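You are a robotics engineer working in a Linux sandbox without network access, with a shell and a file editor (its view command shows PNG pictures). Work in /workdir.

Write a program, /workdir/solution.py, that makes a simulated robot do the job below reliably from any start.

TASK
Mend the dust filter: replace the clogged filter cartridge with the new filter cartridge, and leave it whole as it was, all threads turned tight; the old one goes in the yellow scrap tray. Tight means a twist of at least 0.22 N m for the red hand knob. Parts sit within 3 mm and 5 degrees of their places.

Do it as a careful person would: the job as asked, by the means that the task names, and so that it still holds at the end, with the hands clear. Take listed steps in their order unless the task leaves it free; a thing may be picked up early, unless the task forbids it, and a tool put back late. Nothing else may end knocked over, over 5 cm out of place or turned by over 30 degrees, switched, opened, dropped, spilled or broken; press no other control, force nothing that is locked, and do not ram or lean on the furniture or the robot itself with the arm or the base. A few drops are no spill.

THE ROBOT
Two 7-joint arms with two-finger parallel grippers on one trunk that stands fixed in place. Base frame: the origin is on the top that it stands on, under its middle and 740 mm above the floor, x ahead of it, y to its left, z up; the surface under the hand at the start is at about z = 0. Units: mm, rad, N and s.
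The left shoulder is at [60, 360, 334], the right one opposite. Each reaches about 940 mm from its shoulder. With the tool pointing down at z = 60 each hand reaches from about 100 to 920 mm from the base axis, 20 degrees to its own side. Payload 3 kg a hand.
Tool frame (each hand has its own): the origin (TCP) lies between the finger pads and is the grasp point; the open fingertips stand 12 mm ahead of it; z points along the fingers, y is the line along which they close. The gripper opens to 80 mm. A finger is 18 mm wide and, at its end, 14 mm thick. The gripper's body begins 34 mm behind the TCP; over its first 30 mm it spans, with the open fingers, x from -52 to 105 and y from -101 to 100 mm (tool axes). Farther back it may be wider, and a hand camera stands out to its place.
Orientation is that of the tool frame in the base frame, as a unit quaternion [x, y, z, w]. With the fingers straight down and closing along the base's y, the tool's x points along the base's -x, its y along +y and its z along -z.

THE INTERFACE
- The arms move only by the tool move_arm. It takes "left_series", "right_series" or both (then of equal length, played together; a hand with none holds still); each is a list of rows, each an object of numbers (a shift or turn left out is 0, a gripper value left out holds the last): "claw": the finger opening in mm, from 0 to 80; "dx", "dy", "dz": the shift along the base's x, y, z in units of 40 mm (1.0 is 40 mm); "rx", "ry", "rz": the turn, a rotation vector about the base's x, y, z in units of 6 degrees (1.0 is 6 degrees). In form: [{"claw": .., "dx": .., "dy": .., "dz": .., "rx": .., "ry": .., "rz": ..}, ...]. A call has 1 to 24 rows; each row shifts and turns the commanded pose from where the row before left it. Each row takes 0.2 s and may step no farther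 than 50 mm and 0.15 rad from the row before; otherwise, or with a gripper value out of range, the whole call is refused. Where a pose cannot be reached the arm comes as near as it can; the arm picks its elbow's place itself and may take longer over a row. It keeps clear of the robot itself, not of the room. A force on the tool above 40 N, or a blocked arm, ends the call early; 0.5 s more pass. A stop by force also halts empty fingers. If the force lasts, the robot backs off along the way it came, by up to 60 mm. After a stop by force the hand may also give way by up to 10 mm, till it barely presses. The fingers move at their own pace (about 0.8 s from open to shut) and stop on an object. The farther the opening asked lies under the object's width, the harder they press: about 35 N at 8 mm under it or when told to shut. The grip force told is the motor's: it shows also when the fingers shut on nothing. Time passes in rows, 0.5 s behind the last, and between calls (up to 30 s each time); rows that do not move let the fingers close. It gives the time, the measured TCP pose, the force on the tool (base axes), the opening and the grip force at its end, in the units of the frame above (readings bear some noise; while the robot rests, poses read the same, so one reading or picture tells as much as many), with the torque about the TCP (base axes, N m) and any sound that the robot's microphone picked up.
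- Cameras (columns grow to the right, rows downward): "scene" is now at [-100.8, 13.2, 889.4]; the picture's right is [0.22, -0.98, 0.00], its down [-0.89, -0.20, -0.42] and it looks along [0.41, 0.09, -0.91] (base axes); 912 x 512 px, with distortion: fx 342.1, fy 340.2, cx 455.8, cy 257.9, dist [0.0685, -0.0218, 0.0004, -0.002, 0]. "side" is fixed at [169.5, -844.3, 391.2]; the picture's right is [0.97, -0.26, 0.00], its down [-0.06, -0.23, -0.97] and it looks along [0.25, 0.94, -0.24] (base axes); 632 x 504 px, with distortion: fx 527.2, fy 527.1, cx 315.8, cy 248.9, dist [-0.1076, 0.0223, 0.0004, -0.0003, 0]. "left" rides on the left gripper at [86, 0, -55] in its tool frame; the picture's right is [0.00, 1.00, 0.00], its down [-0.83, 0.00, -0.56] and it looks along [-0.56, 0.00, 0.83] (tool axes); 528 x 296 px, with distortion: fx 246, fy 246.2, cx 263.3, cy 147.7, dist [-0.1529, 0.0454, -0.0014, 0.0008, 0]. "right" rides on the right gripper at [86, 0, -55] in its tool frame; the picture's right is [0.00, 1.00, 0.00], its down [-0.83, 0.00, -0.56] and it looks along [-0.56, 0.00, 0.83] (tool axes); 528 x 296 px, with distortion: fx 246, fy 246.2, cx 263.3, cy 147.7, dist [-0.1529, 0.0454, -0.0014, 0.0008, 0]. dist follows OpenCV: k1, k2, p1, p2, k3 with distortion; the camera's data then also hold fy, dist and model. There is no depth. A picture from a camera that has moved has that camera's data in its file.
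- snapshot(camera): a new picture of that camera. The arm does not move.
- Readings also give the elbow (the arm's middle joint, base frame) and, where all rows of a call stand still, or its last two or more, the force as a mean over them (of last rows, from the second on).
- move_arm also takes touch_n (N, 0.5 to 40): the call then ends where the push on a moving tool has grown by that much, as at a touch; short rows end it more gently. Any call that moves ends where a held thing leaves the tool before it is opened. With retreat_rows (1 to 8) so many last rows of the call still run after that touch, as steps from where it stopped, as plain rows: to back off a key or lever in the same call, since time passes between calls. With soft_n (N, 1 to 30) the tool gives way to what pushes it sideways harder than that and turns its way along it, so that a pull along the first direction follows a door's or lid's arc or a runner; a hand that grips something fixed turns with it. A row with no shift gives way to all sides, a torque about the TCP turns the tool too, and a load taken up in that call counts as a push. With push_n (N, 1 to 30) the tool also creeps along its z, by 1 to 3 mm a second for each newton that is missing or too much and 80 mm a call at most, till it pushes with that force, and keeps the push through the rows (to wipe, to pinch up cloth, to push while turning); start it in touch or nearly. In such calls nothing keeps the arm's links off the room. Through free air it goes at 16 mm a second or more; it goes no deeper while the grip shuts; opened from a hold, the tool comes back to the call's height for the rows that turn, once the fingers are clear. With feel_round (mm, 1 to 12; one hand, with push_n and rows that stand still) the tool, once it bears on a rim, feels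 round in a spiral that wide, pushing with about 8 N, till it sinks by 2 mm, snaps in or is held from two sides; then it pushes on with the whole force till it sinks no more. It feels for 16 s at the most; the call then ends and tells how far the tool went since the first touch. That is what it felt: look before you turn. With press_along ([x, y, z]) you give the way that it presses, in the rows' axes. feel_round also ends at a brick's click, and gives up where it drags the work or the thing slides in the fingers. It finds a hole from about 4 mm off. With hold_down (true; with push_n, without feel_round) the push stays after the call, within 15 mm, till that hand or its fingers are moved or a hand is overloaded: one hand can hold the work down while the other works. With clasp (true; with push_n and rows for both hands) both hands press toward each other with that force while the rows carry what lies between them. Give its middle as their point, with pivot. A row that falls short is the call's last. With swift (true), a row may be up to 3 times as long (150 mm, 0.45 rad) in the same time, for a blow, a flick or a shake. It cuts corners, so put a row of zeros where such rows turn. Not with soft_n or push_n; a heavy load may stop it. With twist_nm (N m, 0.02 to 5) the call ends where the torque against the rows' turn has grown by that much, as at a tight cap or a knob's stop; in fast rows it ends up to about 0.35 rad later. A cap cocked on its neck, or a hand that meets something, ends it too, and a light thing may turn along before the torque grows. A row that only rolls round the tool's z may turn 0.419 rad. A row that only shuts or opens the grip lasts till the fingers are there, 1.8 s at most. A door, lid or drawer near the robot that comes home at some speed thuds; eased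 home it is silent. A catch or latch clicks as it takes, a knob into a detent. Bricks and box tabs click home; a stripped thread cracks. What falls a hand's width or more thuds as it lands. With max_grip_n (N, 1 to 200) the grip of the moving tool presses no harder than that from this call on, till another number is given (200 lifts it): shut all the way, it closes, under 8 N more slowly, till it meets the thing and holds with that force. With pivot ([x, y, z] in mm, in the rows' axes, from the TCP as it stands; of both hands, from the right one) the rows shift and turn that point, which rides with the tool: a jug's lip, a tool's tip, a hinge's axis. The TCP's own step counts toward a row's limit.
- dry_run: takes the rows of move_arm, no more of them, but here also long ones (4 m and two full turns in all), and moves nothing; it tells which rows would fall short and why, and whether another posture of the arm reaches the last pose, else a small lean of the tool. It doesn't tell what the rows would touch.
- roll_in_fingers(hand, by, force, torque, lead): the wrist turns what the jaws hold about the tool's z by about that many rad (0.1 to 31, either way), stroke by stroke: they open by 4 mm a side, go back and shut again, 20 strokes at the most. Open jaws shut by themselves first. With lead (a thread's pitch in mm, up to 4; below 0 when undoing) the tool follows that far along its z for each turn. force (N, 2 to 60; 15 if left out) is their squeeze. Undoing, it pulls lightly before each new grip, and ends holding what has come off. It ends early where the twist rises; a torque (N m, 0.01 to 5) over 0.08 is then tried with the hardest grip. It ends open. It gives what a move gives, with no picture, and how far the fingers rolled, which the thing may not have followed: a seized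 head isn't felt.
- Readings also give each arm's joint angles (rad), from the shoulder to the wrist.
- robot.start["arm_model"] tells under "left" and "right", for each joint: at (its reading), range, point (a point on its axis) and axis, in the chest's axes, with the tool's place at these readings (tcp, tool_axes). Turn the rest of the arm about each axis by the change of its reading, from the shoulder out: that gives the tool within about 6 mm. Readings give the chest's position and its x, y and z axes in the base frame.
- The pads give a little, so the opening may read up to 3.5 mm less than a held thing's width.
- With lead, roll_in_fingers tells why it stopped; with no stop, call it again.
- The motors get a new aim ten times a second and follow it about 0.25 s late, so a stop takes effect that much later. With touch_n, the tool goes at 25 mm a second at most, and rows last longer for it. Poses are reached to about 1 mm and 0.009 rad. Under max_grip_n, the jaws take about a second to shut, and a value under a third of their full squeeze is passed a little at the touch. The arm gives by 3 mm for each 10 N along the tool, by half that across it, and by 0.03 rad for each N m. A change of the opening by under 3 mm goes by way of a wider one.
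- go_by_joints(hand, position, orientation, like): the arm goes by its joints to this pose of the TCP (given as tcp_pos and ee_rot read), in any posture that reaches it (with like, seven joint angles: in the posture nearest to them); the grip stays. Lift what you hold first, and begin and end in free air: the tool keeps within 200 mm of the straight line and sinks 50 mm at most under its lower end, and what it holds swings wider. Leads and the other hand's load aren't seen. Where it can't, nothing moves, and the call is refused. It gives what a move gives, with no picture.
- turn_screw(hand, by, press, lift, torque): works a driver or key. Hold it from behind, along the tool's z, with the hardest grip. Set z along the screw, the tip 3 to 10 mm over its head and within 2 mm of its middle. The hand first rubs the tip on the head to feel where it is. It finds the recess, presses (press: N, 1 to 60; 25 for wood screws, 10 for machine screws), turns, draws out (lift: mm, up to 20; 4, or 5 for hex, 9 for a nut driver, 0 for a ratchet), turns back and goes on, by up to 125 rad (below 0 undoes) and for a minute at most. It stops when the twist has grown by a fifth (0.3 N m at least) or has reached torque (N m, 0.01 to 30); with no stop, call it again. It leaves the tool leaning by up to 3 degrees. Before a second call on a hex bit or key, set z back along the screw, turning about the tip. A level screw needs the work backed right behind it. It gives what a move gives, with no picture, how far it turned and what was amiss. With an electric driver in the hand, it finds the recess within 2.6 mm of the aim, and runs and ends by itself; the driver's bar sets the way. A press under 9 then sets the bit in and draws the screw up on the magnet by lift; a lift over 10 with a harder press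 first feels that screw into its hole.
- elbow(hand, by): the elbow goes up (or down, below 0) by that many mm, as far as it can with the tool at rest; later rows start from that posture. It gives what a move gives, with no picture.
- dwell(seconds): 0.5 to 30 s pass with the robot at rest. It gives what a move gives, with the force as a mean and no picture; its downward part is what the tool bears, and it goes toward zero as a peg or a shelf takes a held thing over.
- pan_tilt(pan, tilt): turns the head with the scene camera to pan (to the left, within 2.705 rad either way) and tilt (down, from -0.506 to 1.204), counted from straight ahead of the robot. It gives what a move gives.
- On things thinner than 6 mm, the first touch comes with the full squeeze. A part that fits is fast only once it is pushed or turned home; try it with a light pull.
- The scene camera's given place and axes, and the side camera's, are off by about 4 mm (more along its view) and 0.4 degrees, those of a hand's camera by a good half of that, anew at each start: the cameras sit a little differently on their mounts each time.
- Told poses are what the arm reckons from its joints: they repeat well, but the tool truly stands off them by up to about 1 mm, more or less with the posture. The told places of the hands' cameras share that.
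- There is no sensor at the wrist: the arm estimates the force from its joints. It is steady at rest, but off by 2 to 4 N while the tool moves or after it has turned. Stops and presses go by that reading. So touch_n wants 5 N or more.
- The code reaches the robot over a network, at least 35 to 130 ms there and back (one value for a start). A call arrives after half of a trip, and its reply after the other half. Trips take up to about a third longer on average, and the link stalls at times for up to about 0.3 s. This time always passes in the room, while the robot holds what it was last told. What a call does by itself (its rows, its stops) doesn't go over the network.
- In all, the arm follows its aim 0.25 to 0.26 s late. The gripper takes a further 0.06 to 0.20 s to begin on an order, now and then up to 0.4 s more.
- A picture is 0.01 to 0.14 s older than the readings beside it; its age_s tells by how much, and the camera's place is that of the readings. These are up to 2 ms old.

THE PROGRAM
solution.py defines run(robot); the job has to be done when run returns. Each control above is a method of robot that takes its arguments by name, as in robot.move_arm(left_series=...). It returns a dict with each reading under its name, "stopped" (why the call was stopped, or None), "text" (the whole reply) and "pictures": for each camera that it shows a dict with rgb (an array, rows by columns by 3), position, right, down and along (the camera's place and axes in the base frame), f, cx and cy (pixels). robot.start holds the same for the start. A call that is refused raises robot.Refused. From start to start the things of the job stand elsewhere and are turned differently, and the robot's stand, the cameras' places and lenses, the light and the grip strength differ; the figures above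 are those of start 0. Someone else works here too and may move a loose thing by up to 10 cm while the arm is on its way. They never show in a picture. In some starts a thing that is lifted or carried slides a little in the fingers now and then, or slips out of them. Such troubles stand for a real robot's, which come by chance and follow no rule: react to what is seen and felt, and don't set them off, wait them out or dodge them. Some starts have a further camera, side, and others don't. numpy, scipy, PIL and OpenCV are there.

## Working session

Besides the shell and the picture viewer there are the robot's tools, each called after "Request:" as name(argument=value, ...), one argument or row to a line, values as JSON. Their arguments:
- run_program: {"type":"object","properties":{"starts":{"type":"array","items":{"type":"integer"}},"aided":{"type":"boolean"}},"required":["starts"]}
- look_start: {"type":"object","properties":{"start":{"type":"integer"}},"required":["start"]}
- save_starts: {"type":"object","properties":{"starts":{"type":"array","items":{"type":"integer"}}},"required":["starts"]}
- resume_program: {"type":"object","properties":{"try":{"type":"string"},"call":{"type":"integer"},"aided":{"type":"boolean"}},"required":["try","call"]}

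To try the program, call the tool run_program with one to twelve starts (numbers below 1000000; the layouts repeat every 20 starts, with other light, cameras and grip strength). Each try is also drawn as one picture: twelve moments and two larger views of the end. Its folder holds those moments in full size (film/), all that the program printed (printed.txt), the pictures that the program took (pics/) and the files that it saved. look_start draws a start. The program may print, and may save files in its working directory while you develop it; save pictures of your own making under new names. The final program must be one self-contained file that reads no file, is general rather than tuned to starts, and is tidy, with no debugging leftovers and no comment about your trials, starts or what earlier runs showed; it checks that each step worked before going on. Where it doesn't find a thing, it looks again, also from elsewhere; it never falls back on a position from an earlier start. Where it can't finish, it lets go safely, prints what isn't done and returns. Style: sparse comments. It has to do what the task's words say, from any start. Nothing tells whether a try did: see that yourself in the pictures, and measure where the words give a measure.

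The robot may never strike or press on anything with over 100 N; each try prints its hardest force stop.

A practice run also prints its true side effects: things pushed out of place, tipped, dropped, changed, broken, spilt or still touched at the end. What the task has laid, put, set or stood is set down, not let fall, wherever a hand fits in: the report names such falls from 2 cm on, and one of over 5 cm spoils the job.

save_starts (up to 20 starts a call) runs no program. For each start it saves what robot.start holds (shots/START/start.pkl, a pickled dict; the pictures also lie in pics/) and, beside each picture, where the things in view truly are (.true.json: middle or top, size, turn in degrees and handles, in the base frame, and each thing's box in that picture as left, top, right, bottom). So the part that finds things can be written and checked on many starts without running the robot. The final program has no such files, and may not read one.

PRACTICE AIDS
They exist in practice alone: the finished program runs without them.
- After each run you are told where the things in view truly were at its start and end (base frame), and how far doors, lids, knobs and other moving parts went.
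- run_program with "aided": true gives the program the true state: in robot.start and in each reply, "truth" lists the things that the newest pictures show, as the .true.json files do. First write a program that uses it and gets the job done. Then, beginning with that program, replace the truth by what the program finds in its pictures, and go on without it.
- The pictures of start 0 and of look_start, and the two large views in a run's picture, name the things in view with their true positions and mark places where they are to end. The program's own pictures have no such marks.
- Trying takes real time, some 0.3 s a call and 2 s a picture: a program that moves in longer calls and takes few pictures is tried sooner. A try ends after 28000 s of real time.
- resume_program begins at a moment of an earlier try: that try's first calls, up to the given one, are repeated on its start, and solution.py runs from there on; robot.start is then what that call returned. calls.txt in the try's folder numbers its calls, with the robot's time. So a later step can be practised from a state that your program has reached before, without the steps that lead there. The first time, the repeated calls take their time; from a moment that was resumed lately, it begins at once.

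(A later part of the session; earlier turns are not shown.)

```bash
cd /workdir; ls; wc -l src/*.py solution.py; cat src/f_job.py
```

```text
dev
pics
runs
shots
solution.py
src
start0
v
   116 src/a_base.py
    87 src/a_things.py
   256 src/b_arm.py
    91 src/c_cam.py
    87 src/d_vision.py
    29 src/dbg.py
   172 src/e_plan.py
   769 src/f_job.py
  1529 solution.py
  3136 total
class Job:
    OUTLOOKS = ((330, 200, 34), (330, 380, 34), (400, 280, 10), (260, 170, 45), (470, 390, 10))  # x, y, lean

    def __init__(self, robot):
        self.robot = robot
        self.hands = (Hand(robot, 'right'), Hand(robot, 'left'))
        self.bench = Bench(self.hands)
        self.knob, self.bowl, self.old, self.new = self.bench.parts
        self.turner, self.stroke_yaw, self.knob_error = None, 0.0, 0.0
        self.in_doubt, self.first_views, self.dragged = [], [], []

    def steps(self):
        return [('find the filter', self.find_filter),
                ('find the tray and the new cartridge', self.find_the_rest),
                ('gauge the seated knob', self.gauge_knob),
                ('take the knob off', self.take_knob_off),
                ('take the bowl off', self.take_bowl_off),
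                ('put the clogged cartridge in the tray', self.scrap_old),
                ('clear the way', lambda: self.tidy(self.knob, self.bowl)),
                ('fit the new cartridge', lambda: self.fit(self.new)),
                ('put the bowl back', self.put_bowl_back),
                ('screw the knob on and tighten it', self.put_knob_on),
                ('clear the hands', lambda: self.take_turn(None))]

    # Trying again

    def persist(self, step, tries=16):
        for attempt in range(tries):
            try:
                if attempt:
                    self.back_off()
                    while self.in_doubt:
                        self.search(self.in_doubt[-1])
                        self.in_doubt.pop()
                step()
                self.in_doubt = []
                return
            except (Retry, self.robot.Refused) as trouble:
                print(f'Trying again: {trouble}.')
                note('RETRY', trouble, self.hands[0].time, self.hands[1].time)  # DBG
        raise Failure('it went wrong too often')

    def back_off(self):
        """Stand what is still held on the table, let go and raise the hands."""
        for hand in self.hands:
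            hand.aim_here()
            if hand.load:
                hand.play([{}] * 3)
            if hand.load and not hand.lost_load():
                self.put_down(hand, self.parking(hand, hand.pose[4], hand.pose[3]), on_anything=True)
            if hand.pose[2] < TRAVEL_HEIGHT - 5 or hand.gap < 75:
                hand.grip(min(hand.gap + 22, 80), max_grip_n=200)
                hand.go(at_height(hand.aim, max(hand.aim[2], TRAVEL_HEIGHT)), step=20)

    def give_up(self):
        for _ in range(3):
            try:
                self.back_off()
                self.take_turn(None)
                return
            except (Retry, Failure, self.robot.Refused):
                for hand in self.hands:
                    hand.aim_here()
                    if hand.load and not hand.lost_load():
                        hand.move(at_height(hand.aim, 15), touch_n=7)
                        hand.grip(80)

    # Moving about

    def travel(self, hand, goal):
        """Bring the empty hand to the goal, by way of the travel height unless it is close by."""
        bench, change = self.bench, np.abs(goal - hand.pose)
        level = max(goal[2], hand.aim[2])
        line = np.linspace(at_height(hand.aim, level), at_height(goal, level), 8)
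        close = change[:2].max() < 45 and change[3] < 100 and change[4] < 2
        if bench.unit is None or close and bench.rate(hand, line, bench.obstacles(hand), least_room=8).min() > 0:
            if level > hand.aim[2]:
                hand.go(line[0])
        else:
            if hand.pose[2] < TRAVEL_HEIGHT - 5:
                hand.go(at_height(hand.aim, TRAVEL_HEIGHT))
            ways = islice(bench.swings(hand, at_height(goal, max(goal[2], TRAVEL_HEIGHT))), 4)
            if not any(all(hand.swing(*stop) for stop in way) for way in ways):
                hand.barred.append(goal)
                raise Retry(f'there is no clear way for the {hand.name} hand')
        hand.go(at_height(goal, hand.aim[2]), goal, step=35, claw=80)

    def take_turn(self, hand):
        for other in self.hands:
            if other is not hand and np.abs(other.pose - other.rest).max() > 15:
                self.travel(other, other.rest)

    # Looking

    def look_round(self, x, y, lean):
        views = []
        for hand in sorted(self.hands, key=lambda hand: hand.pose[1] * hand.arm.side):
            self.travel(hand, np.array([x, y * hand.arm.side, 400, 0, lean]))
            DBG['tag'] = 'survey'  # DBG
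            views.append(hand.look())
            if self.bench.leaflet_width == LEAFLET_WIDTH:
                views[-1].hide(self.bench.leaflet_edges())
        return views

    def overviews(self):
        for i, outlook in enumerate(self.OUTLOOKS):
            yield self.look_round(*outlook)
            if i == 1:
                self.robot.pan_tilt(pan=0, tilt=1.15)
                DBG['tag'] = 'head'  # DBG
                yield [View(snapshot(self.robot, 'scene'))]  # DBG
                yield [View(self.robot.snapshot(camera='scene')['pictures']['scene'])]  # FINAL

    def sight(self, thing, views, allowed):
        """The likeliest of the thing's allowed places, on the table or on the rod."""
        unit = self.bench.unit
        twin = {self.old: self.new, self.new: self.old}.get(thing)

        def on_table(points):
            fine = allowed(points) & (apart(points, unit) > 45)
            fine &= np.all((points - unit)[..., :2] > (FRONT_EDGE, RIGHT_EDGE), -1)
            fine &= self.bench.before_leaflet(points) > 0.6 * thing.radius
            if twin and twin.place is not None:
                fine &= apart(points, twin.place.centre) > 45
            return fine

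        groups = [seeds_by_colour(thing, views, stance, on_table) for stance in thing.stances]
        if isinstance(thing, Part) and allowed(unit) and not (twin and twin.mounted):
            groups.append([thing.upright(unit + (thing.seat + lift) * UP, spin)
                           for lift in (0, 8, 16) for spin in thing.spins])
            if thing is self.bowl:  # cocked on the cartridge
                groups.append([Place(unit + 17 * heading(a) + 120 * UP, turned(a, 24)) for a in range(0, 360, 30)])
        return best_of(best_fit(thing, seeds, views) for seeds in groups)

    def search(self, thing):
        """Look over the table for the thing, and have a close look at whatever is like it."""
        wrong = []
        for views in self.overviews():
            for _ in range(3):
                place, fit = self.sight(thing, views, lambda p: np.all([apart(p, w) > 30 for w in wrong], 0))
                note('  sighted', thing.name, describe(thing, place, fit))  # DBG
                if fit < 0.12:
                    break
                thing.place = place
                if fit > 0.3 if thing is self.bench.tray else self.inspect(thing):
                    return
                wrong.append(place.centre)
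        raise Failure(f'the {thing.name} is not to be seen')

    def inspect(self, part):
        """Look at the part from three sides to learn how it lies. False if it isn't there."""
        rough = part.place
        choices = []
        for away, hand in product((80, 150, 240, 330), self.hands):
            poses, spacing = self.bench.lookouts(hand, rough.centre, part.height / 2 + away, (0, 25, 50))
            if len(poses):
                choices.append((min(spacing, 90) - away / 6, hand, poses))
        if not choices:
            return False
        _, hand, poses = max(choices, key=lambda choice: choice[0])
        self.take_turn(hand)
        views = []
        for pose in poses:
            try:
                self.travel(hand, pose)
            except Retry:
                if len(views) < 2:
                    raise
                break
            DBG['tag'] = 'inspect ' + part.name  # DBG
            views.append(hand.look())
        place, fit = best_of([best_fit(part, seeds_near(part, rough), views),
                              self.sight(part, views, lambda points: apart(points, rough.centre) < 80)])
        note('  stance', part.name, describe(part, place, fit))  # DBG
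        askew, better = best_of(refine(part, place, views, SHIFT + HEIGHT + TILT + SPIN, reach) for reach in (5, 12))
        note('  askew', part.name, describe(part, askew, better))  # DBG
        sunk = max(-3 - part.outline(askew)[:, 2].min(), 0)
        if better > fit + 0.06 + 0.03 * sunk and not (place.axes[2, 2] > 0.99 and alike(askew, place)):
            place, fit = askew, better
        if part in (self.old, self.new) and place.axes[2, 2] < 0:
            place = Place(place.centre, place.axes * (1, -1, -1))
        part.place = place
        part.mounted = apart(place.centre, self.bench.unit) < 35 and place.centre[2] > 60
        return fit > 0.28

    def locate(self, part, view):
        """Bring the part's place up to date from a close view."""
        place, fit = best_fit(part, seeds_near(part, part.place), [view])
        note('  locate', part.name, describe(part, place, fit))  # DBG
        rival, better = place, fit
        if fit < 0.7 and not part.mounted:
            rival, better = self.sight(part, [view], lambda points: apart(points, place.centre) < 120)
        if fit < 0.25 or better > fit + 0.1 and not alike(rival, place):
            raise Retry(f'the {part.name} is not as it was left')
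        part.place = pinpoint(part, place, view)
        note('  pinpoint', part.name, describe(part, part.place, fit))  # DBG

    def find_filter(self):
        """Find the filter by its knob, and true up both hands' cameras on that."""
        knob, bench = self.knob, self.bench
        for outlook in self.OUTLOOKS:
            views = self.look_round(*outlook)
            stance = (knob.seat + knob.height / 2, 0, 0)
            place, fit = best_fit(knob, seeds_by_colour(knob, views, stance, lambda points: True), views)
            note('  knob', describe(knob, place, fit))  # DBG
            if fit > 0.2:
                break
        else:
            raise Failure('the filter is not to be seen')
        self.set_unit(place.centre)
        self.find_leaflet(views)
        self.choose_turner()
        hands, sightings = sorted(self.hands, key=lambda hand: hand is self.turner), []
        for hand in hands:
            self.take_turn(hand)
            hand.camera_error = np.zeros(6)
            sightings.append([])
            for i, pose in enumerate(bench.lookouts(hand, knob.along(knob.height), 35, (0, 25))[0]):
                self.travel(hand, raised(pose, 0 if i else 35))
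                DBG['tag'] = 'calib'  # DBG
                view = hand.look()
                seen, fit = best_fit(knob, seeds_near(knob, place), [view])
                note('  calib', describe(knob, seen, fit))  # DBG
                if fit > 0.45:
                    sightings[-1].append((view, view.pixels(pinpoint(knob, seen, view).centre + knob.height / 2 * UP)))
        if len(sightings[-1]) < 3:
            raise Retry('the knob is not where it seemed to be')
        top, errors = calibrate(place.centre + knob.height / 2 * UP, sightings)
        for hand, error in zip(hands, errors):
            hand.camera_error = error
        self.set_unit(top)
        note('  unit', describe(self.bowl, self.bowl.place, 1), np.round(errors, 1).tolist(), self.turner.name, self.stroke_yaw)  # DBG
        self.first_views = views

    def set_unit(self, point):
        self.bench.unit = point * (1, 1, 0)
        for part in (self.knob, self.bowl, self.old):
            part.place, part.mounted = part.upright(self.bench.unit + part.seat * UP), True

    def find_leaflet(self, views):
        """Find the leaflet's foot; if it doesn't show, keep out of all that lies behind the hoses."""
        leaflet, unit = self.bench.leaflet, self.bench.unit
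        seeds = [leaflet.upright(unit + (x, y, 0), spin)
                 for x in range(140, 240, 12) for y in range(-160, 161, 20) for spin in (-5, 0, 5)]
        place, fit = best_fit(leaflet, seeds, views)
        leaflet.place = leaflet.upright(unit + (140, 0, 0))
        if fit > 0.14:
            leaflet.place, self.bench.leaflet_width = place, LEAFLET_WIDTH
        note('  leaflet', np.round(place.centre - unit), round(leaflet.spin), round(fit, 2))  # DBG

    def find_the_rest(self):
        for thing in (self.bench.tray, self.new):
            thing.place, fit = self.sight(thing, self.first_views, lambda points: True)
            note('  first', thing.name, describe(thing, thing.place, fit))  # DBG
            if fit < 0.25 or thing.fallen:
                self.search(thing)

    # Choosing grasps

    def turn_cost(self, part, turn):
        """How bad it is to turn the part on its way: the bowl should go back just as it was."""
        return np.abs(turn) / 1500 + 0.7 * (part is self.bowl and not part.fallen) * (np.abs(turn) > 1)

    def plan(self, part, foot, hands, end_yaw=None):
        """The best hand, grasp and end pose to stand the upright part with its foot there, or None."""
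        bench, best = self.bench, (0, None)
        yaws = (part.spin, 36) if part is self.knob else (0, 10)
        for hand in hands:
            starts = hand.arm.poses_round(part.along(part.grip), [part.lean], *yaws)
            ends = hand.arm.poses_round(foot + part.grip * UP, [part.lean], 0)
            if end_yaw is not None:
                ends[:, 3] = end_yaw
            first = bench.rate(hand, starts, bench.obstacles(hand, part, part.mounted), part.opening)
            second = bench.rate(hand, ends, bench.obstacles(hand, part, apart(foot, bench.unit) < 12), part.opening)
            both = np.minimum.outer(first, second)
            score = 2 * both + np.add.outer(first, second) - 2 * self.turn_cost(part, starts[:, 3:4] - ends[:, 3])
            score = np.where(both > 0, np.maximum(score, 0.01), -1)
            i, j = np.unravel_index(score.argmax(), score.shape)
            if score[i, j] > best[0]:
                best = score[i, j], (hand, starts[i], ends[j])
        note('  plan', part.name, round(best[0], 2), best[1] and (best[1][0].name, np.round(best[1][1]).tolist(), np.round(best[1][2]).tolist()))  # DBG
        return best[1]

    def loose_grasp(self, part):
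        """The grasp that takes the part however it lies, and rights it best; or None."""
        grasps = []
        leans = [part.lean] if part.mounted and part in (self.old, self.new) else LEANS
        for hold, hand in product(part.holds, self.hands):
            axis = hold.way * part.place.axes[:, 2]
            slant, point = slant_of(axis), part.along(hold.level)
            sideways = 9 < slant < 165
            point[2] = max(point[2], 17) + 4 * (sideways and part is not self.knob)
< truncated lines 313-494 >
...f near_unit(self, part, within=105):
        return apart(part.place.centre, self.bench.unit) < within

    def promise(self, part, shift):
        """How good it is to shift the part so: by how soon, going on that way, it could be taken."""
        centre, axes = part.place
        moved = part.spheres() + np.multiply.outer(np.arange(0, 5.5, 0.5), np.r_[shift, 0])[:, None]
        room = self.bench.clearance(moved, self.bench.obstacles(self.turner, part), table=False)
        free = np.logical_and.accumulate(room > min(room[0], 0) - 3)
        for count in (1, 2, 3, 5):
            if free[2 * count] and self.prospect(part, Place(centre + count * shift, axes)):
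                return 3 - 0.4 * count + min(room[2 * count], 60) / 200
        return min(room[2], 100) / 200 if free[2] else -np.inf

    def drags(self, part, cramped=False):
        """Ways to drag the part, the best first: the hand, its pose on top, its stroke and the part's shift."""
        centre, axes = part.place
        top = np.r_[centre[:2], part.outline(part.place)[:, 2].max() + 9]
        line = bearing(axes[:, 2])
        rolls = heading(line + 90) * (part is not self.knob and abs(axes[2, 2]) < 0.5)
        found = []
        for stroke in DRAG * heading(line + np.arange(0, 360, 30)):
            lag = rolls * (rolls @ stroke) / 2
            worth = self.promise(part, stroke - lag)
            for hand in self.hands if worth > -np.inf else ():
                poses = drawn_back(hand.arm.poses_round(top - lag / 2, DRAG_LEANS, step=18), 3)
                obstacles = self.bench.obstacles(hand, part, cramped=cramped)
                stops = (standing_off(poses), 80), (poses, 0), (shifted(poses, stroke), 0)
                score = np.min([self.bench.rate(hand, stop, obstacles, gap, 0, 3, cramped) for stop, gap in stops], 0)
                merit = worth + 0.6 * np.minimum(score, 1) / (1 + np.abs(poses[:, 4]) / 40)
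                for pose, way in self.dragged:  # if it still lies where it was dragged, do it differently
                    repeats = (np.abs(poses[:, 4] - pose[4]) < 12) + 0.7 * np.allclose(way, stroke, atol=10)
                    merit -= 0.3 * repeats * (apart(poses, pose) < 15)
                best = [i for i in np.argsort(-merit) if score[i] > 0][:15]
                found += [(merit[i], (hand, poses[i], stroke, stroke - lag)) for i in best]
        return [drag for _, drag in sorted(found, key=lambda entry: -entry[0])]

    def drag(self, part):
        """Press on the part with shut fingers, and slide or roll it toward where it can be taken."""
        def way_down(pose):
            return [at_height(standing_off(pose), TRAVEL_HEIGHT), standing_off(pose), raised(pose, 22)]

        cramped = part.place.centre[0] < NEAR_ROBOT
        self.take_turn(None)
        for rank, (hand, pose, stroke, shift) in enumerate(self.drags(part, cramped)):  # DBG
        for hand, pose, stroke, shift in self.drags(part, cramped):  # FINAL
            end = shifted(pose, stroke)
            way = [*way_down(pose), pose, end, *way_down(end)[::-1], hand.rest]
            obstacles = self.bench.obstacles(hand, part, cramped=True)
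            if not cramped or self.bench.room_for_arm(hand, way, obstacles) > 8 and hand.can_pass(*way):
                break
        else:
            raise Failure(f'no hand gets at the {part.name}')
        note('  drag', part.name, cramped, 'rank', rank, hand.name, np.round(pose), np.round(stroke))  # DBG
        self.dragged.append((pose, stroke))
        hand.barred.append(pose)  # stays barred unless the drag goes through
        over, beside, above = way_down(pose)
        hand.go(over, beside) if cramped else self.travel(hand, beside)
        try:
            hand.grip(0, max_grip_n=200)
            hand.go(above, step=20)
            if not hand.feel(at_height(pose, max(pose[2] - 12, hand.lowest(pose[4]))), 7, 22):
                hand.move(shifted(hand.aim, stroke), step=6, push_n=7, press_along=[0, 0, -1])
                hand.aim_here()
                part.place = Place(part.place.centre + shift, part.place.axes)
        finally:
            hand.go(*way_down(hand.aim)[::-1], *[hand.rest] * int(cramped), step=30)

    def fetch(self, part, foot, hands, end_yaw=None):
        """Take the part up so that it can be stood with its foot there; returns the hand and the end pose."""
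        def plan():
            return self.plan(part, foot, hands, end_yaw)

        if part.fallen or not (part.mounted or plan()):
            self.set_aside(part)
        if not plan():
            loose = [p for p in self.bench.parts if not (p is part or p.mounted or self.bench.in_tray(p.place.centre))]
            self.set_aside(min(loose, key=lambda p: apart(p.place.centre, self.bench.unit), default=part))
        hand, pose, end = self.approach(part, plan)
        self.grasp(part, hand, pose)
        return hand, end

    def see_load(self, hand):
        """Where in the tool's axes the camera finds the load's centre, or None."""
        part = hand.load
        DBG['tag'] = 'held ' + part.name  # DBG
        place, fit = refine(part.mark if part is self.bowl else part, hand.from_tool(hand.held_at),
                            [hand.look()], SHIFT + HEIGHT, 2.0)
        note('  load', part.name, describe(part, place, fit), np.round(hand.to_tool(place).centre - hand.held_at.centre, 1))  # DBG
        return hand.to_tool(place).centre if fit > 0.25 else None

    def has_slid(self, hand, first):
        now = self.see_load(hand)
        if first is None or now is None:
            return True
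        ray = unit_vector(first + (hand.load.grip - hand.load.height / 2) * UP @ hand.axes - Hand.CAMERA)
        return abs((now - first) @ ray) > 5 or np.linalg.norm(np.cross(now - first, ray)) > 2

    def thread_on(self, part, rest, end_yaw=None):
        """Fetch the part and lower it over the rod till its foot rests at that height; returns the hand."""
        hands = self.hands if part is self.new else [self.turner]
        hand, end = self.fetch(part, self.bench.unit + rest * UP, hands, end_yaw)
        first = self.see_load(hand)
        self.carry(hand, end)
        if self.has_slid(hand, first):
            raise Retry(f'the {part.name} slid in the fingers')
        hand.settle(at_height(end, hand.aim[2]))
        aim = at_height(hand.aim, end[2] - (5 if part is self.knob else 15))
        aim = spoil(self, part, aim)  # DBG
        hand.feel(aim, 10, end[2] + 2 - aim[2])
        note('  seat', part.name, round(hand.pose[2] - end[2], 1))  # DBG
        if hand.pose[2] > end[2] + 3 and not self.has_slid(hand, first):
            hand.play([{}] * 2, push_n=10, feel_round=5, press_along=[0, 0, -1])
            hand.aim_here()
            hand.feel(at_height(hand.aim, end[2] - 5), 10, 7)
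            note('  felt round', part.name, np.round(hand.pose - end, 1))  # DBG
        if hand.pose[2] > end[2] + 3:
            raise Retry(f'the {part.name} did not go home')
        return hand

    def take_bowl_off(self):
        if self.bowl.mounted:
            self.set_aside(self.bowl)

    def scrap_old(self):
        old, bench = self.old, self.bench
        if bench.in_tray(old.place.centre, -20) and self.loose_grasp(old) is None:
            return
        hand, end = self.fetch(old, bench.tray.along(TRAY_FLOOR), self.hands)
        self.in_doubt.append(bench.tray)
        self.put_down(hand, end, TRAY_FLOOR)
        DBG['tag'] = 'released ' + old.name  # DBG
        view = hand.look()
        self.locate(old, view)
        bench.tray.place, fit = refine(bench.tray, bench.tray.place, [view], SHIFT + SPIN)
        note('  tray', describe(bench.tray, bench.tray.place, fit))  # DBG
        if fit < 0.3 or not bench.in_tray(old.place.centre, -25):
            raise Retry('the clogged cartridge is not in the tray')

    def fit(self, part):
        hand = self.thread_on(part, part.seat)
        self.release(hand, part.seat)
        part.place, part.mounted = part.upright(self.bench.unit + part.seat * UP), True
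        DBG['tag'] = 'released ' + part.name  # DBG
        seen, fit = refine(part.mark or part, part.place, [hand.look()], SHIFT, 2.0)
        note('  seated', part.name, describe(part, seen, fit))  # DBG
        if fit < 0.25 or apart(seen.centre, part.place.centre) > 4.5:
            raise Retry(f'the {part.name} does not sit as it should')
        part.fitted = True

    def put_bowl_back(self):
        self.take_knob_off()
        self.tidy(self.knob)
        self.fit(self.bowl)

    # The knob

    def choose_turner(self):
        """The hand, and its yaw, with the widest room for a half turn over the knob."""
        best = 0
        for hand in self.hands:
            poses = hand.arm.poses_round(self.knob.along(self.knob.grip), [0])
            good = poses[self.bench.rate(hand, poses, self.bench.obstacles(hand, None, True)) > 0.3, 3]
            if len(good) and np.ptp(good) > max(best + 30, 215):
                best, self.turner, self.stroke_yaw = np.ptp(good), hand, (good.min() + good.max()) / 2 - 90
        if self.turner is None:
            raise Failure('no hand can turn the knob')

    def see_knob(self):
        """Measure the knob on the rod; returns how far it is above its seat."""
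        knob = self.knob
        seeds = [knob.upright(self.bench.unit + (knob.seat + lift) * UP, spin)
                 for lift in range(0, 13, 3) for spin in knob.spins]
        DBG['tag'] = 'stroke knob'  # DBG
        place, fit = best_fit(knob, seeds, [self.turner.look()], HEIGHT + SPIN)
        note('  knob', describe(knob, place, fit))  # DBG
        if fit < 0.2:
            raise Retry('the knob is not on the rod')
        knob.place = Place(place.centre - self.knob_error * UP, place.axes)
        return knob.along(0)[2] - knob.seat

    def knob_grip(self, yaw, askew=0):
        """The pose near this yaw that takes the knob on the rod by two lobes, or that much askew."""
        return np.r_[self.knob.along(self.knob.grip), yaw + wrap(self.knob.spin + askew - yaw, 36), 0]

    def reach_knob(self, yaw):
        """Bring the open fingers down round the knob on the rod."""
        self.in_doubt = [self.knob]
        self.take_turn(self.turner)
        self.travel(self.turner, np.r_[self.bench.unit + 207 * UP, yaw, 0])
        self.see_knob()
        self.reach(self.knob, self.turner, self.knob_grip(yaw))

    def gauge_knob(self):
        """Learn how far off the seated knob's height seems, from where it will be tightened."""
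        self.reach_knob(self.stroke_yaw + 180)
        self.knob_error += self.see_knob()
        note('  gauge', round(self.knob_error, 1))  # DBG

    def take_knob_off(self):
        knob, hand = self.knob, self.turner
        if not knob.mounted:
            return
        if knob.fallen:
            return self.set_aside(knob)
        self.reach_knob(self.stroke_yaw)
        self.close_on(knob, hand)
        for _ in range(24):
            top, before = hand.aim + (0, 0, PITCH / 2, 180, 0), hand.pose[2]
            if not hand.move(top, raised(top, 4)) or hand.gap < 10:
                raise Retry('the knob was lost while undoing it')
            if hand.pose[2] > before + 3:
                knob.place = knob.upright(hand.pose[:3] - knob.grip * UP, hand.pose[3])
                hand.take(knob)
                return self.put_down(hand, self.parking(hand, 0, hand.pose[3] - 90))
            back = top - (0, 0, 0, 180, 0)
            if not hand.play(hand.rows(top) + [{'claw': float(knob.opening)}] + hand.rows(back) + [{'claw': 0.0}]):
                raise Retry('the fingers caught on the knob')
        raise Failure('the knob does not come off')

    def put_knob_on(self):
        knob, hand, yaw = self.knob, self.turner, self.stroke_yaw + 180
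        in_the_lee = not knob.mounted and self.near_unit(knob, 170) and not self.loose_grasp(knob)
        if in_the_lee and (self.near_unit(knob) or not self.drags(knob)):
            self.take_bowl_off()
            self.set_aside(knob)
        if not self.bowl.fitted:
            self.put_bowl_back()
        if knob.mounted and not knob.fallen:
            self.reach_knob(yaw)
        else:
            self.thread_on(knob, THREAD_TOP, yaw)
            knob.place, knob.mounted = knob.upright(self.bench.unit + THREAD_TOP * UP), True
            hand.grip(knob.opening)
        heights = [self.see_knob()]
        for stroke in range(30):
            spin = self.turn_knob_down(yaw)
            heights.append(self.see_knob())
            seated, stuck = heights[-1] < SEATED, abs(wrap(knob.spin - spin, 72)) > 12
            note('  stroke', stroke + 1, round(heights[-1], 1), 'lag', round(wrap(knob.spin - spin, 72)))  # DBG
            if seated and stuck and self.tighten(yaw):
                return
            if not seated and stroke >= 5 and heights[-7] - heights[-1] < PITCH:
                break
        self.bowl.fitted = False
        raise Retry('the knob did not run down its thread')

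    def turn_knob_down(self, yaw):
        """Half a turn in a grip that slips at the seat; returns the spin that the knob has if it followed."""
        knob, hand = self.knob, self.turner
        pose = self.knob_grip(yaw)
        hand.go(pose)
        hand.grip(0, max_grip_n=12)
        before = hand.pose[3]
        hand.move(pose - (0, 0, 1.4, 180, 0), touch_n=18)
        spin = knob.spin + hand.pose[3] - before
        hand.grip(knob.opening)
        hand.go(raised(pose, -PITCH / 2))
        return spin

    def tighten(self, yaw):
        """Turn the seated knob on in the firmest grip. True if it then bore well over the twist asked for."""
        knob, hand = self.knob, self.turner
        pose = self.knob_grip(yaw - 10, 18)
        hand.go(pose + (0, 0, 0, 8, 0), pose)
        idle = hand.twist
        hand.grip(0, max_grip_n=200)
        for _ in range(12):
            if not hand.move(hand.aim - (0, 0, 0, 2, 0), still=2) or hand.twist - idle > 2.2 * TIGHT:
                break
        held = hand.twist
        hand.grip(knob.opening)
        twist = held - max(hand.twist, idle)
        note('  tighten', held, idle, hand.twist)  # DBG
        hand.go(self.knob_grip(yaw))
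        if self.see_knob() > SEATED or twist < 1.6 * TIGHT:
            return False
        print(f'The knob is tight: it bore {twist:.2f} N m.')
        return True


def run(robot):
    job = Job(robot)
    steps = job.steps()
    for index, (name, step) in enumerate(steps):
        note('STEP', name, max(hand.time for hand in job.hands))  # DBG
        try:
            job.persist(step)
        except Failure as trouble:
            job.give_up()
            print(f'Stopped: {trouble}. Not done: ' + '; '.join(name for name, _ in steps[index:]) + '.')
            return
        except Exception:  # DBG
            print(traceback.format_exc()); return  # DBG
    print('The filter is mended.')
    print(max(hand.time for hand in job.hands))  # DBG
```

```bash
cd /workdir; cat src/a_base.py src/a_things.py src/b_arm.py
```

```text
"""Change the cartridge of the dust filter.

Lengths are in mm and angles in degrees. A tool pose is (x, y, z, yaw, lean): the fingers close
along a level line, and the hand leans from upright toward the bearing yaw, camera uppermost.
"""
import math
import pickle, traceback  # DBG
from collections import namedtuple
from itertools import islice, product

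import cv2
import numpy as np
from scipy.ndimage import maximum_filter1d
from scipy.optimize import least_squares, minimize
from scipy.spatial.transform import Rotation

UP = np.array([0.0, 0.0, 1.0])
SQUARE = np.array([(1, 1), (-1, 1), (-1, -1), (1, -1)])
TRAVEL_HEIGHT, RUN_IN, DRAG, NEAR_ROBOT = 300.0, 45.0, 45.0, 150.0
BACK_WALL, LEFT_WALL, FRONT_EDGE, RIGHT_EDGE = 413.0, 612.0, -420.0, -615.0  # from the filter
LEANS, DRAG_LEANS = (-35, -16, 0, 16, 30, 46, 55, 62), (-35, -16, 0, 20, 40, 62, 70)
ROD_TOP, THREAD_TOP, PITCH, SEATED = 165.0, 156.0, 1.25, 2.5
TRAY_SIZE, TRAY_FLOOR, TRAY_RIM = np.array([150.0, 140.0]), 4.0, 35.0
LEAFLET_WIDTH, LEAFLET_HEIGHT, LEAFLET_SLOPE = 420.0, 265.0, 0.577
TIGHT = 0.22  # N m

Place = namedtuple('Place', 'centre axes')
# Where the fingers can take a part: `level` along and `side` beside its axis, from the end `way`
# and within `widest` of it. The hand sets it down with that end `rest` from upright, within `leans`.
Hold = namedtuple('Hold', 'level way widest leans side rest', defaults=(0, 0))
# With the hand at `end_lean`, the part is left `tilt` from upright.
Grasp = namedtuple('Grasp', 'hand pose hold end_lean tilt worth')


class Failure(Exception):
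    """The job can't go on."""


class Retry(Exception):
    """A step went wrong in a way that a fresh look may mend."""


def unit_vector(v):
    v = np.asarray(v, float)
    return v / np.linalg.norm(v, axis=-1, keepdims=True)


def heading(angle):
    a = np.radians(angle)
    return np.stack([np.cos(a), np.sin(a), np.zeros_like(a)], -1)


def bearing(v):
    return np.degrees(np.arctan2(v[..., 1], v[..., 0]))


def slant_of(axis):
    return math.degrees(math.acos(np.clip(axis[2], -1, 1)))


def wrap(angle, period=360.0):
    return (angle + period / 2) % period - period / 2


def ramp(value, zero, one):
    return np.clip((value - zero) / (one - zero), 0, 1)


def apart(a, b):
    """The distance between points as seen from above."""
    return np.linalg.norm(np.asarray(a)[..., :2] - np.asarray(b)[..., :2], axis=-1)


def turned(spin, slant=0.0, roll=0.0):
    """The axes of a body that is rolled about its own axis and slants toward the bearing spin."""
    return Rotation.from_euler('ZYZ', [spin, slant, roll], degrees=True).as_matrix()


def tool_axes(pose):
    pose = np.asarray(pose, float)
    out, lean = heading(pose[..., 3]), np.radians(pose[..., 4:5])
    return np.stack([np.sin(lean) * UP - np.cos(lean) * out, heading(pose[..., 3] + 90),
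                     -np.sin(lean) * out - np.cos(lean) * UP], -1)


def shifted(pose, by):
    return pose + np.r_[by, 0, 0]


def raised(pose, by):
    return shifted(pose, by * UP)


def at_height(pose, z):
    return raised(pose, z - pose[2])


def drawn_back(pose, by):
    return pose - by * tool_axes(pose)[..., 2] @ np.eye(3, 5)


def standing_off(pose):
    return drawn_back(raised(pose, 50), 35)


def carried(place, pose):
    """Where a place given in the tool's axes lies with the tool at that pose."""
    axes = tool_axes(pose)
    return Place(pose[:3] + axes @ place.centre, axes @ place.axes)


def chain(a, b, radius):
    count = max(2, math.ceil(np.linalg.norm(np.subtract(a, b)) / radius) + 1)
    return np.c_[np.linspace(a, b, count), np.full(count, float(radius))]


def lathe(*rings, centre=0):
    """Points round a convex body, from its (radius, height) rings."""
    return np.vstack([centre + r * heading(np.arange(0, 360, 12 if r > 12 else 30)) + z * UP for r, z in rings])


class Thing:
    """Something to be found in pictures, drawn as a stack of convex bodies (colour, points).

    A stance is a (height of the centre, slant, roll) in which it can rest on the table.
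    """

    def __init__(self, name, height, bodies, fallen=(), period=0):
        self.name, self.height = name, height
        self.stances = [(height / 2, 0, 0), *fallen]
        self.spins = np.arange(0, period or 1, 15)
        self.colours, solids = zip(*bodies)
        self.points = np.vstack(solids) - height / 2 * UP
        self.radius = self.points[:, 0].max()
        self.cuts = np.cumsum([0] + [len(solid) for solid in solids])
        self.levels = np.array([solid[:, 2].mean() - height / 2 for solid in solids])
        self.place = None

    def outline(self, place):
        return place.centre + self.points @ place.axes.T

    def upright(self, foot, spin=0.0):
        return Place(foot + self.height / 2 * UP, turned(spin))

    def resting(self, place):
        """How it comes to rest when it is let go at that place."""
        z, slant, roll = min(self.stances, key=lambda stance: abs(stance[1] - slant_of(place.axes[:, 2])))
        return Place(np.r_[place.centre[:2], z], turned(bearing(place.axes[:, 2]), slant, roll))

    def along(self, distance):
        """The point on its axis at that distance from its foot."""
        return self.place.centre + np.multiply.outer(distance - self.height / 2, self.place.axes[:, 2])

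    @property
    def spin(self):
        return bearing(self.place.axes[:, 0])

    @property
    def fallen(self):
        return slant_of(self.place.axes[:, 2]) > 9


class Part(Thing):
    """A part of the filter, whose foot belongs `seat` above the table; it is fitted at the lean `lean`."""

    def __init__(self, *looks, holds, width, seat, lean, balls, mark=None):
        super().__init__(*looks)
        self.holds, self.grip, self.width, self.seat, self.lean = holds, holds[0].level, width, seat, lean
        self.opening = min(80, width + 22)
        self.balls, self.mark = np.array(balls, float), mark
        self.mounted = self.fitted = False

    def spheres(self, foot=None):
        levels, radii = self.balls.T
        return np.c_[self.along(levels) if foot is None else foot + np.outer(levels, UP), radii]


def make_things():
    lobes = [('red', lathe((7.5, 10.5), (7.5, 23.5), centre=14.3 * heading(a))) for a in range(0, 360, 72)]
    knob = Part('knob', 24,
                [('red', lathe((17.3, 10), (17.3, 24))), ('red', lathe((10.5, 0), (10.5, 10))), *lobes,
                 (None, lathe((4.5, 0))), (None, lathe((6.2, 24)))],
                [(16, 44, 36), (19, 90, 36), (12, 180, 0)], 72,
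                holds=[Hold(16, 1, 245, (-22, 45))], width=41, seat=148, lean=0, balls=[(14, 23)],
                mark=Thing('brass ring', 24, [('not red', lathe((6.2, 24)))]))
    collar = ('dark', lathe((19.2, 92), (19.2, 108)))
    bowl = Part('bowl', 108, [('cream', lathe((39, 0), (39, 85), (28, 92))), collar],
                [(40, 90, 0), (53, 139, 0), (54, 180, 0)],
                holds=[Hold(108, 1, 75, (-75, 75)), *(Hold(7, -1, 45, (-35, 60), side, 90) for side in (-38, 38))],
                width=39.6, seat=40, lean=30, balls=[(22, 44), (62, 45), (96, 23)],
                mark=Thing('collar', 108, [collar]))
    old, new = (Part(name, 75,
                     [(caps, lathe((28, 67), (28, 75))), (caps, lathe((28, 0), (28, 8))),
                      (None, lathe((26, 8), (26, 67))), (None, lathe((14, 0))), (None, lathe((14, 75)))],
                     [(28, 90, 0)], holds=[Hold(64, 1, 95, (-45, 75)), Hold(11, -1, 95, (-45, 75))],
                     width=55, seat=40, lean=55, balls=[(18, 32), (38, 30), (57, 32)])
                for name, caps in (('clogged cartridge', 'brown'), ('new cartridge', 'orange')))
    box = np.array([(*corner, z) for corner in SQUARE * TRAY_SIZE / 2 for z in (0, TRAY_RIM)])
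    strip = np.array([(LEAFLET_SLOPE * z + 4, s * LEAFLET_WIDTH / 2, z) for s in (-1, 1) for z in (0, 120)])
    return (knob, bowl, old, new, Thing('tray', TRAY_RIM, [('yellow', box)], period=180),
            Thing('leaflet', 120, [('cream', strip)]))


class Arm:
    """Kinematics of one arm, for many poses at once."""

    WRIST = 230
    # Spheres round the right hand and its camera, in tool axes; the left hand is its mirror image.
    BODY = np.array([(0, y, -62, 32) for y in (-72, -36, 0, 36, 72)]
                    + [(0, -68, -88, 30), (0, 68, -88, 30), (0, 82, -108, 18), (-18, -60, -128, 28), (18, -60, -128, 28),
                       (-37, 0, -51, 22), (-37, 0, -68, 22), (86, 0, -58, 25), (98, 0, -41, 7), (50, 0, -85, 20),
                       (0, 0, -120, 48), (0, 0, -170, 52), (0, 0, -WRIST, 58)], float)

    def __init__(self, name, start):
        model = start['arm_model'][name]
        chest, frame = np.array(start['chest position']), np.array(start['chest axes'])
        self.name = name
        self.home = np.array(model['at'])
        self.low, self.high = np.array(model['range']).T
        self.low[5] = -0.3  # short of the wrist's flip
        self.points = np.array(model['point']) @ frame + chest
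        self.axes = unit_vector(np.array(model['axis']) @ frame)
        self.tcp = np.array(model['tcp']) @ frame + chest
        self.tool = (np.array(model['tool_axes']) @ frame).T
        self.shoulder = self.points[1]
        self.side = np.sign(self.shoulder[1])

    def forward(self, q):
        turn, shift = np.tile(np.eye(3), (len(q), 1, 1)), np.zeros((len(q), 3))
        points, axes = [], []
        for i, (point, axis) in enumerate(zip(self.points, self.axes)):
            points.append(turn @ point + shift)
            axes.append(turn @ axis)
            turn = turn @ Rotation.from_rotvec(np.outer(q[:, i] - self.home[i], axis)).as_matrix()
            shift = points[-1] - turn @ point
        return turn @ self.tcp + shift, turn @ self.tool, np.stack(points, 1), np.stack(axes, 1)

    def step_toward(self, q, place, straighten=0.0):
        """The least step of the joints toward the tool's places, and how far off these were."""
        tcp, axes, points, joints = self.forward(q)
        twist = Rotation.from_matrix(place.axes @ axes.transpose(0, 2, 1)).as_rotvec()
        error = np.c_[(place.centre - tcp) / 300, twist]
        jac_t = np.concatenate([np.cross(joints, tcp[:, None] - points) / 300, joints], 2)
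        jac = jac_t.transpose(0, 2, 1)
        inverse = jac_t @ np.linalg.inv(jac @ jac_t + 1e-3 * np.eye(6))
        wish = np.zeros_like(q)
        wish[:, 2] = -straighten * q[:, 2]
        step = wish + (inverse @ (error[..., None] - jac @ wish[..., None]))[..., 0]
        return step * np.minimum(1, 0.35 / (np.abs(step).max(1, keepdims=True) + 1e-9)), np.linalg.norm(error, axis=1)

    def solve(self, poses):
        """Elbow-up joint angles for the poses, and how far (rad) each stays inside the limits."""
        poses = np.atleast_2d(poses)
        goal = Place(poses[:, :3], tool_axes(poses))
        swing = bearing(drawn_back(poses, self.WRIST)[:, :3] - self.shoulder) - bearing(self.tcp - self.shoulder)
        roll = poses[:, 3] - (bearing(self.tool[:, 1]) - 90) - swing
        q = np.tile(self.home, (len(poses), 1))
        q[:, 0] += np.radians(swing) * self.axes[0, 2]
        q[:, 6] += np.radians(roll) * self.axes[6, 2]
        for _ in range(30):
            q = np.clip(q, self.low, self.high)
            step, error = self.step_toward(q, goal, 0.3)
            q = q + step
        margin = np.minimum(q - self.low, self.high - q).min(1)
        return q, np.where(error < 0.01, margin, -1.0)

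    def follow(self, q, way):
        """The postures that the arm goes through when rows take it from q along these poses."""
        postures = [q[None]]
        for a, b in zip(way, way[1:]):
            for pose in np.linspace(a, b, 2 + int(np.abs((b - a) / (20, 20, 20, 4, 4)).max()))[1:]:
                step, _ = self.step_toward(postures[-1], Place(pose[:3], tool_axes(pose)))
                postures.append(np.clip(postures[-1] + step, self.low, self.high))
        return np.vstack(postures)

    def poses_round(self, point, leans, yaw=None, step=10):
        """Poses at the point for each lean, all round in whole steps from that yaw."""
        radial = bearing(point - self.shoulder)
        middle, count = radial if yaw is None else radial + wrap(yaw - radial, step), 216 // step
        return np.array([(*point, middle + i * step, lean) for lean in leans for i in range(-count, count + 1)], float)

    def hand_spheres(self, tcp, axes, gap):
        fingers = [(0, s * (gap / 2 + 7 + wide), z, 9 + wide)
                   for s in (-1, 1) for z, wide in ((3, 0), (-10, 2), (-24, 4))]
        local = np.vstack([self.BODY * (1, -self.side, 1, 1), fingers])
        centres = tcp[:, None] + local[:, :3] @ axes.transpose(0, 2, 1)
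        return np.dstack([centres, np.broadcast_to(local[:, 3], centres.shape[:2])])

    def link_spheres(self, q):
        _, _, points, joints = self.forward(q)
        share = np.linspace(0, 1, 6)[:, None]
        forearm = points[:, 3:4] * (1 - share) + points[:, 4:5] * share
        bulge = forearm[:, -2:] - self.side * 66 * joints[:, 5:6]
        centres = np.concatenate([points[:, 2:3], forearm, bulge], 1)
        return np.dstack([centres, np.full(centres.shape[:2], 66.0)])

    def spheres(self, q, gap):
        """Spheres that cover the arm from above the elbow on."""
        return np.concatenate([self.hand_spheres(*self.forward(q)[:2], gap), self.link_spheres(q)], 1)


class Hand:
    """Moves one arm and keeps its readings, and the part that it carries."""

    CAMERA = np.array([86, 0, -55])

    def __init__(self, robot, name):
        self.robot, self.name = robot, name
        self.arm = Arm(name, robot.start)
        self.camera_error = np.zeros(6)
        self.aim = np.zeros(5)
        self.note(robot.start)
        self.aim_here()
        self.rest = np.array([330, 380 * self.arm.side, 400, 0, 34])
        self.rest_spheres = self.arm.spheres(self.arm.solve(self.rest)[0], 80)[0]
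        self.load = self.held_at = self.held_gap = None
        self.barred = []

    def note(self, reply):
        def read(key):
            return np.array(reply[f'{self.name}_{key}'], float)
        self.axes = Rotation.from_quat(read('ee_rot')).as_matrix()
        yaw = self.aim[3] + wrap(bearing(self.axes[:, 1]) - 90 - self.aim[3])
        lean = math.degrees(math.atan2(-self.axes[:, 2] @ heading(yaw), -self.axes[2, 2]))
        self.pose = np.r_[read('tcp_pos'), yaw, lean]
        self.joints, self.force = read('joint angles'), read('wrist_force')
        self.gap, self.twist = float(read('finger_gap')), read('ft_torque')[2]
        self.time = reply['time']  # DBG

    def aim_here(self):
        self.aim, self.aim_axes = self.pose.copy(), self.axes

    def rows(self, goal, step=45, turn_step=7.5):
        """Rows along the straight way from the last aim to the goal."""
        change = goal - self.aim
        pure_roll = (np.allclose(self.aim_axes[:, 2], -UP, atol=1e-3)
                     and np.allclose(change[[0, 1, 4]], 0) and abs(change[2]) < 1.5)
        askew = Rotation.from_matrix(self.aim_axes @ tool_axes(self.aim).T).as_rotvec(degrees=True)
        turn = (math.hypot(change[3], change[4]) + np.linalg.norm(askew)) / max(23 * pure_roll, turn_step)
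        count = max(1, math.ceil(np.linalg.norm(change[:3]) / step), math.ceil(turn))
        axes = (Rotation.from_rotvec(np.linspace(askew, 0, count + 1), degrees=True).as_matrix()
                @ tool_axes(np.linspace(self.aim, goal, count + 1)))
        turns = Rotation.from_matrix(axes[1:] @ axes[:-1].transpose(0, 2, 1)).as_rotvec(degrees=True)
        self.aim, self.aim_axes = goal, axes[-1]
        return [dict(zip(('dx', 'dy', 'dz', 'rx', 'ry', 'rz'), map(float, np.r_[change[:3] / count / 40, w / 6])))
                for w in turns]

    def can_pass(self, *goals):
        """Whether the robot finds the straight ways to these goals in reach, and clear of itself."""
        kept = self.aim, self.aim_axes
        rows = [row for goal in goals for row in self.rows(goal, 170, 35)]
        self.aim, self.aim_axes = kept
        return len(rows) <= 24 and 'every row is in reach' in self.robot.dry_run(**{f'{self.name}_series': rows})['text']

    def play(self, rows, **options):
        """Run rows. False if they were stopped or the load was lost."""
        for i in range(0, len(rows), 24):
            reply = self.robot.move_arm(**{f'{self.name}_series': rows[i:i + 24]}, **options)
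            self.note(reply)
            log(self, reply, options)  # DBG
            if reply['stopped'] or self.lost_load():
                self.aim_here()
                return False
        return True

    def lost_load(self):
        return self.load is not None and self.gap < min(10, self.held_gap - 5)

    def move(self, *goals, step=45, claw=None, still=0, **options):
        rows = [row for goal in goals for row in self.rows(np.array(goal, float), step)]
        if claw is not None:
            rows[0]['claw'] = float(claw)
        return self.play(rows + [{}] * still, **options)

    def go(self, *goals, **options):
        """Move through free air, and insist on getting there."""
        done = self.move(*goals, **options)
        if self.lost_load():
            raise Retry(f'the {self.load.name} slipped out of the fingers')
        miss = np.abs(self.pose - goals[-1])
        if not done or miss[:3].max() > 6 or miss[3:].max() > 4:
            self.aim_here()
            if done:
                self.barred.append(goals[-1])
            raise Retry(f'the {self.name} hand did not get through')
        miss = self.pose[:3] - self.aim[:3]
        self.aim = self.aim + np.r_[miss - np.clip(miss, -1, 1), 0, 0]

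    def feel(self, goal, force, expected=0.0):
        """Creep down toward the goal till something pushes back. True if nothing did.

        A touch that comes more than `expected` above the goal counts only if it comes twice.
        """
        for _ in range(4):
            before = self.pose
            done = self.move(goal, step=20, touch_n=force)
            if self.lost_load():
                raise Retry(f'the {self.load.name} slipped out of the fingers')
            if done or self.pose[2] < goal[2] + expected or before[2] - self.pose[2] < 3:
                break
        return done

    def settle(self, goal):
        """Take out the arm's small standing error at the goal."""
        for _ in range(4):
            miss = goal[:3] - self.pose[:3]
            if np.linalg.norm(miss[:2]) < 0.5 and abs(miss[2]) < 1.2:
                break
            self.go(self.aim + np.r_[miss / 2, 0, 0])

    def grip(self, opening, **options):
        self.load = None
        self.play([{'claw': float(opening)}], **options)

    def take(self, part):
        self.load, self.held_at, self.held_gap = part, self.to_tool(part.place), self.gap

    def load_spheres(self, poses):
        levels, radii = self.load.balls.T
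        held = self.held_at.centre + np.outer(levels - self.load.height / 2, self.held_at.axes[:, 2])
        centres = poses[:, None, :3] + held @ tool_axes(poses).transpose(0, 2, 1)
        return np.dstack([centres, np.broadcast_to(radii, centres.shape[:2])])

    @staticmethod
    def lowest(lean):
        """The least height of the TCP at which the hand clears the table."""
        across, along = math.sin(math.radians(lean)), math.cos(math.radians(lean))
        return 2 + max(9 * abs(across) + 12 * along, 52 * across - 34 * along, -105 * across - 34 * along)

    def swing(self, goal, joints, may_return=True):
        """Go to the goal joint by joint, into the given posture. False if that is refused or stopped."""
        before = self.pose, self.joints
        try:
            reply = self.robot.go_by_joints(
                hand=self.name, position=goal[:3].tolist(), like=joints.tolist(),
                orientation=Rotation.from_matrix(tool_axes(goal)).as_quat().tolist())
        except self.robot.Refused as why:  # DBGAS
            note('   refused', why)  # DBG
            return False
        self.aim = goal.copy()
        self.note(reply)
        self.aim_here()
        log(self, reply, {'swing': np.round(self.joints - joints, 1).tolist()})  # DBG
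        if reply['stopped'] and may_return:
            self.swing(*before, may_return=False)
        return not reply['stopped']

    def look(self):
        picture = snapshot(self.robot, self.name, self)  # DBG
        return View(picture, self)  # DBG
        return View(self.robot.snapshot(camera=self.name)['pictures'][self.name], self)  # FINAL

    def to_tool(self, place):
        return Place((place.centre - self.pose[:3]) @ self.axes, self.axes.T @ place.axes)

    def from_tool(self, place):
        return Place(self.pose[:3] + self.axes @ place.centre, self.axes @ place.axes)
```

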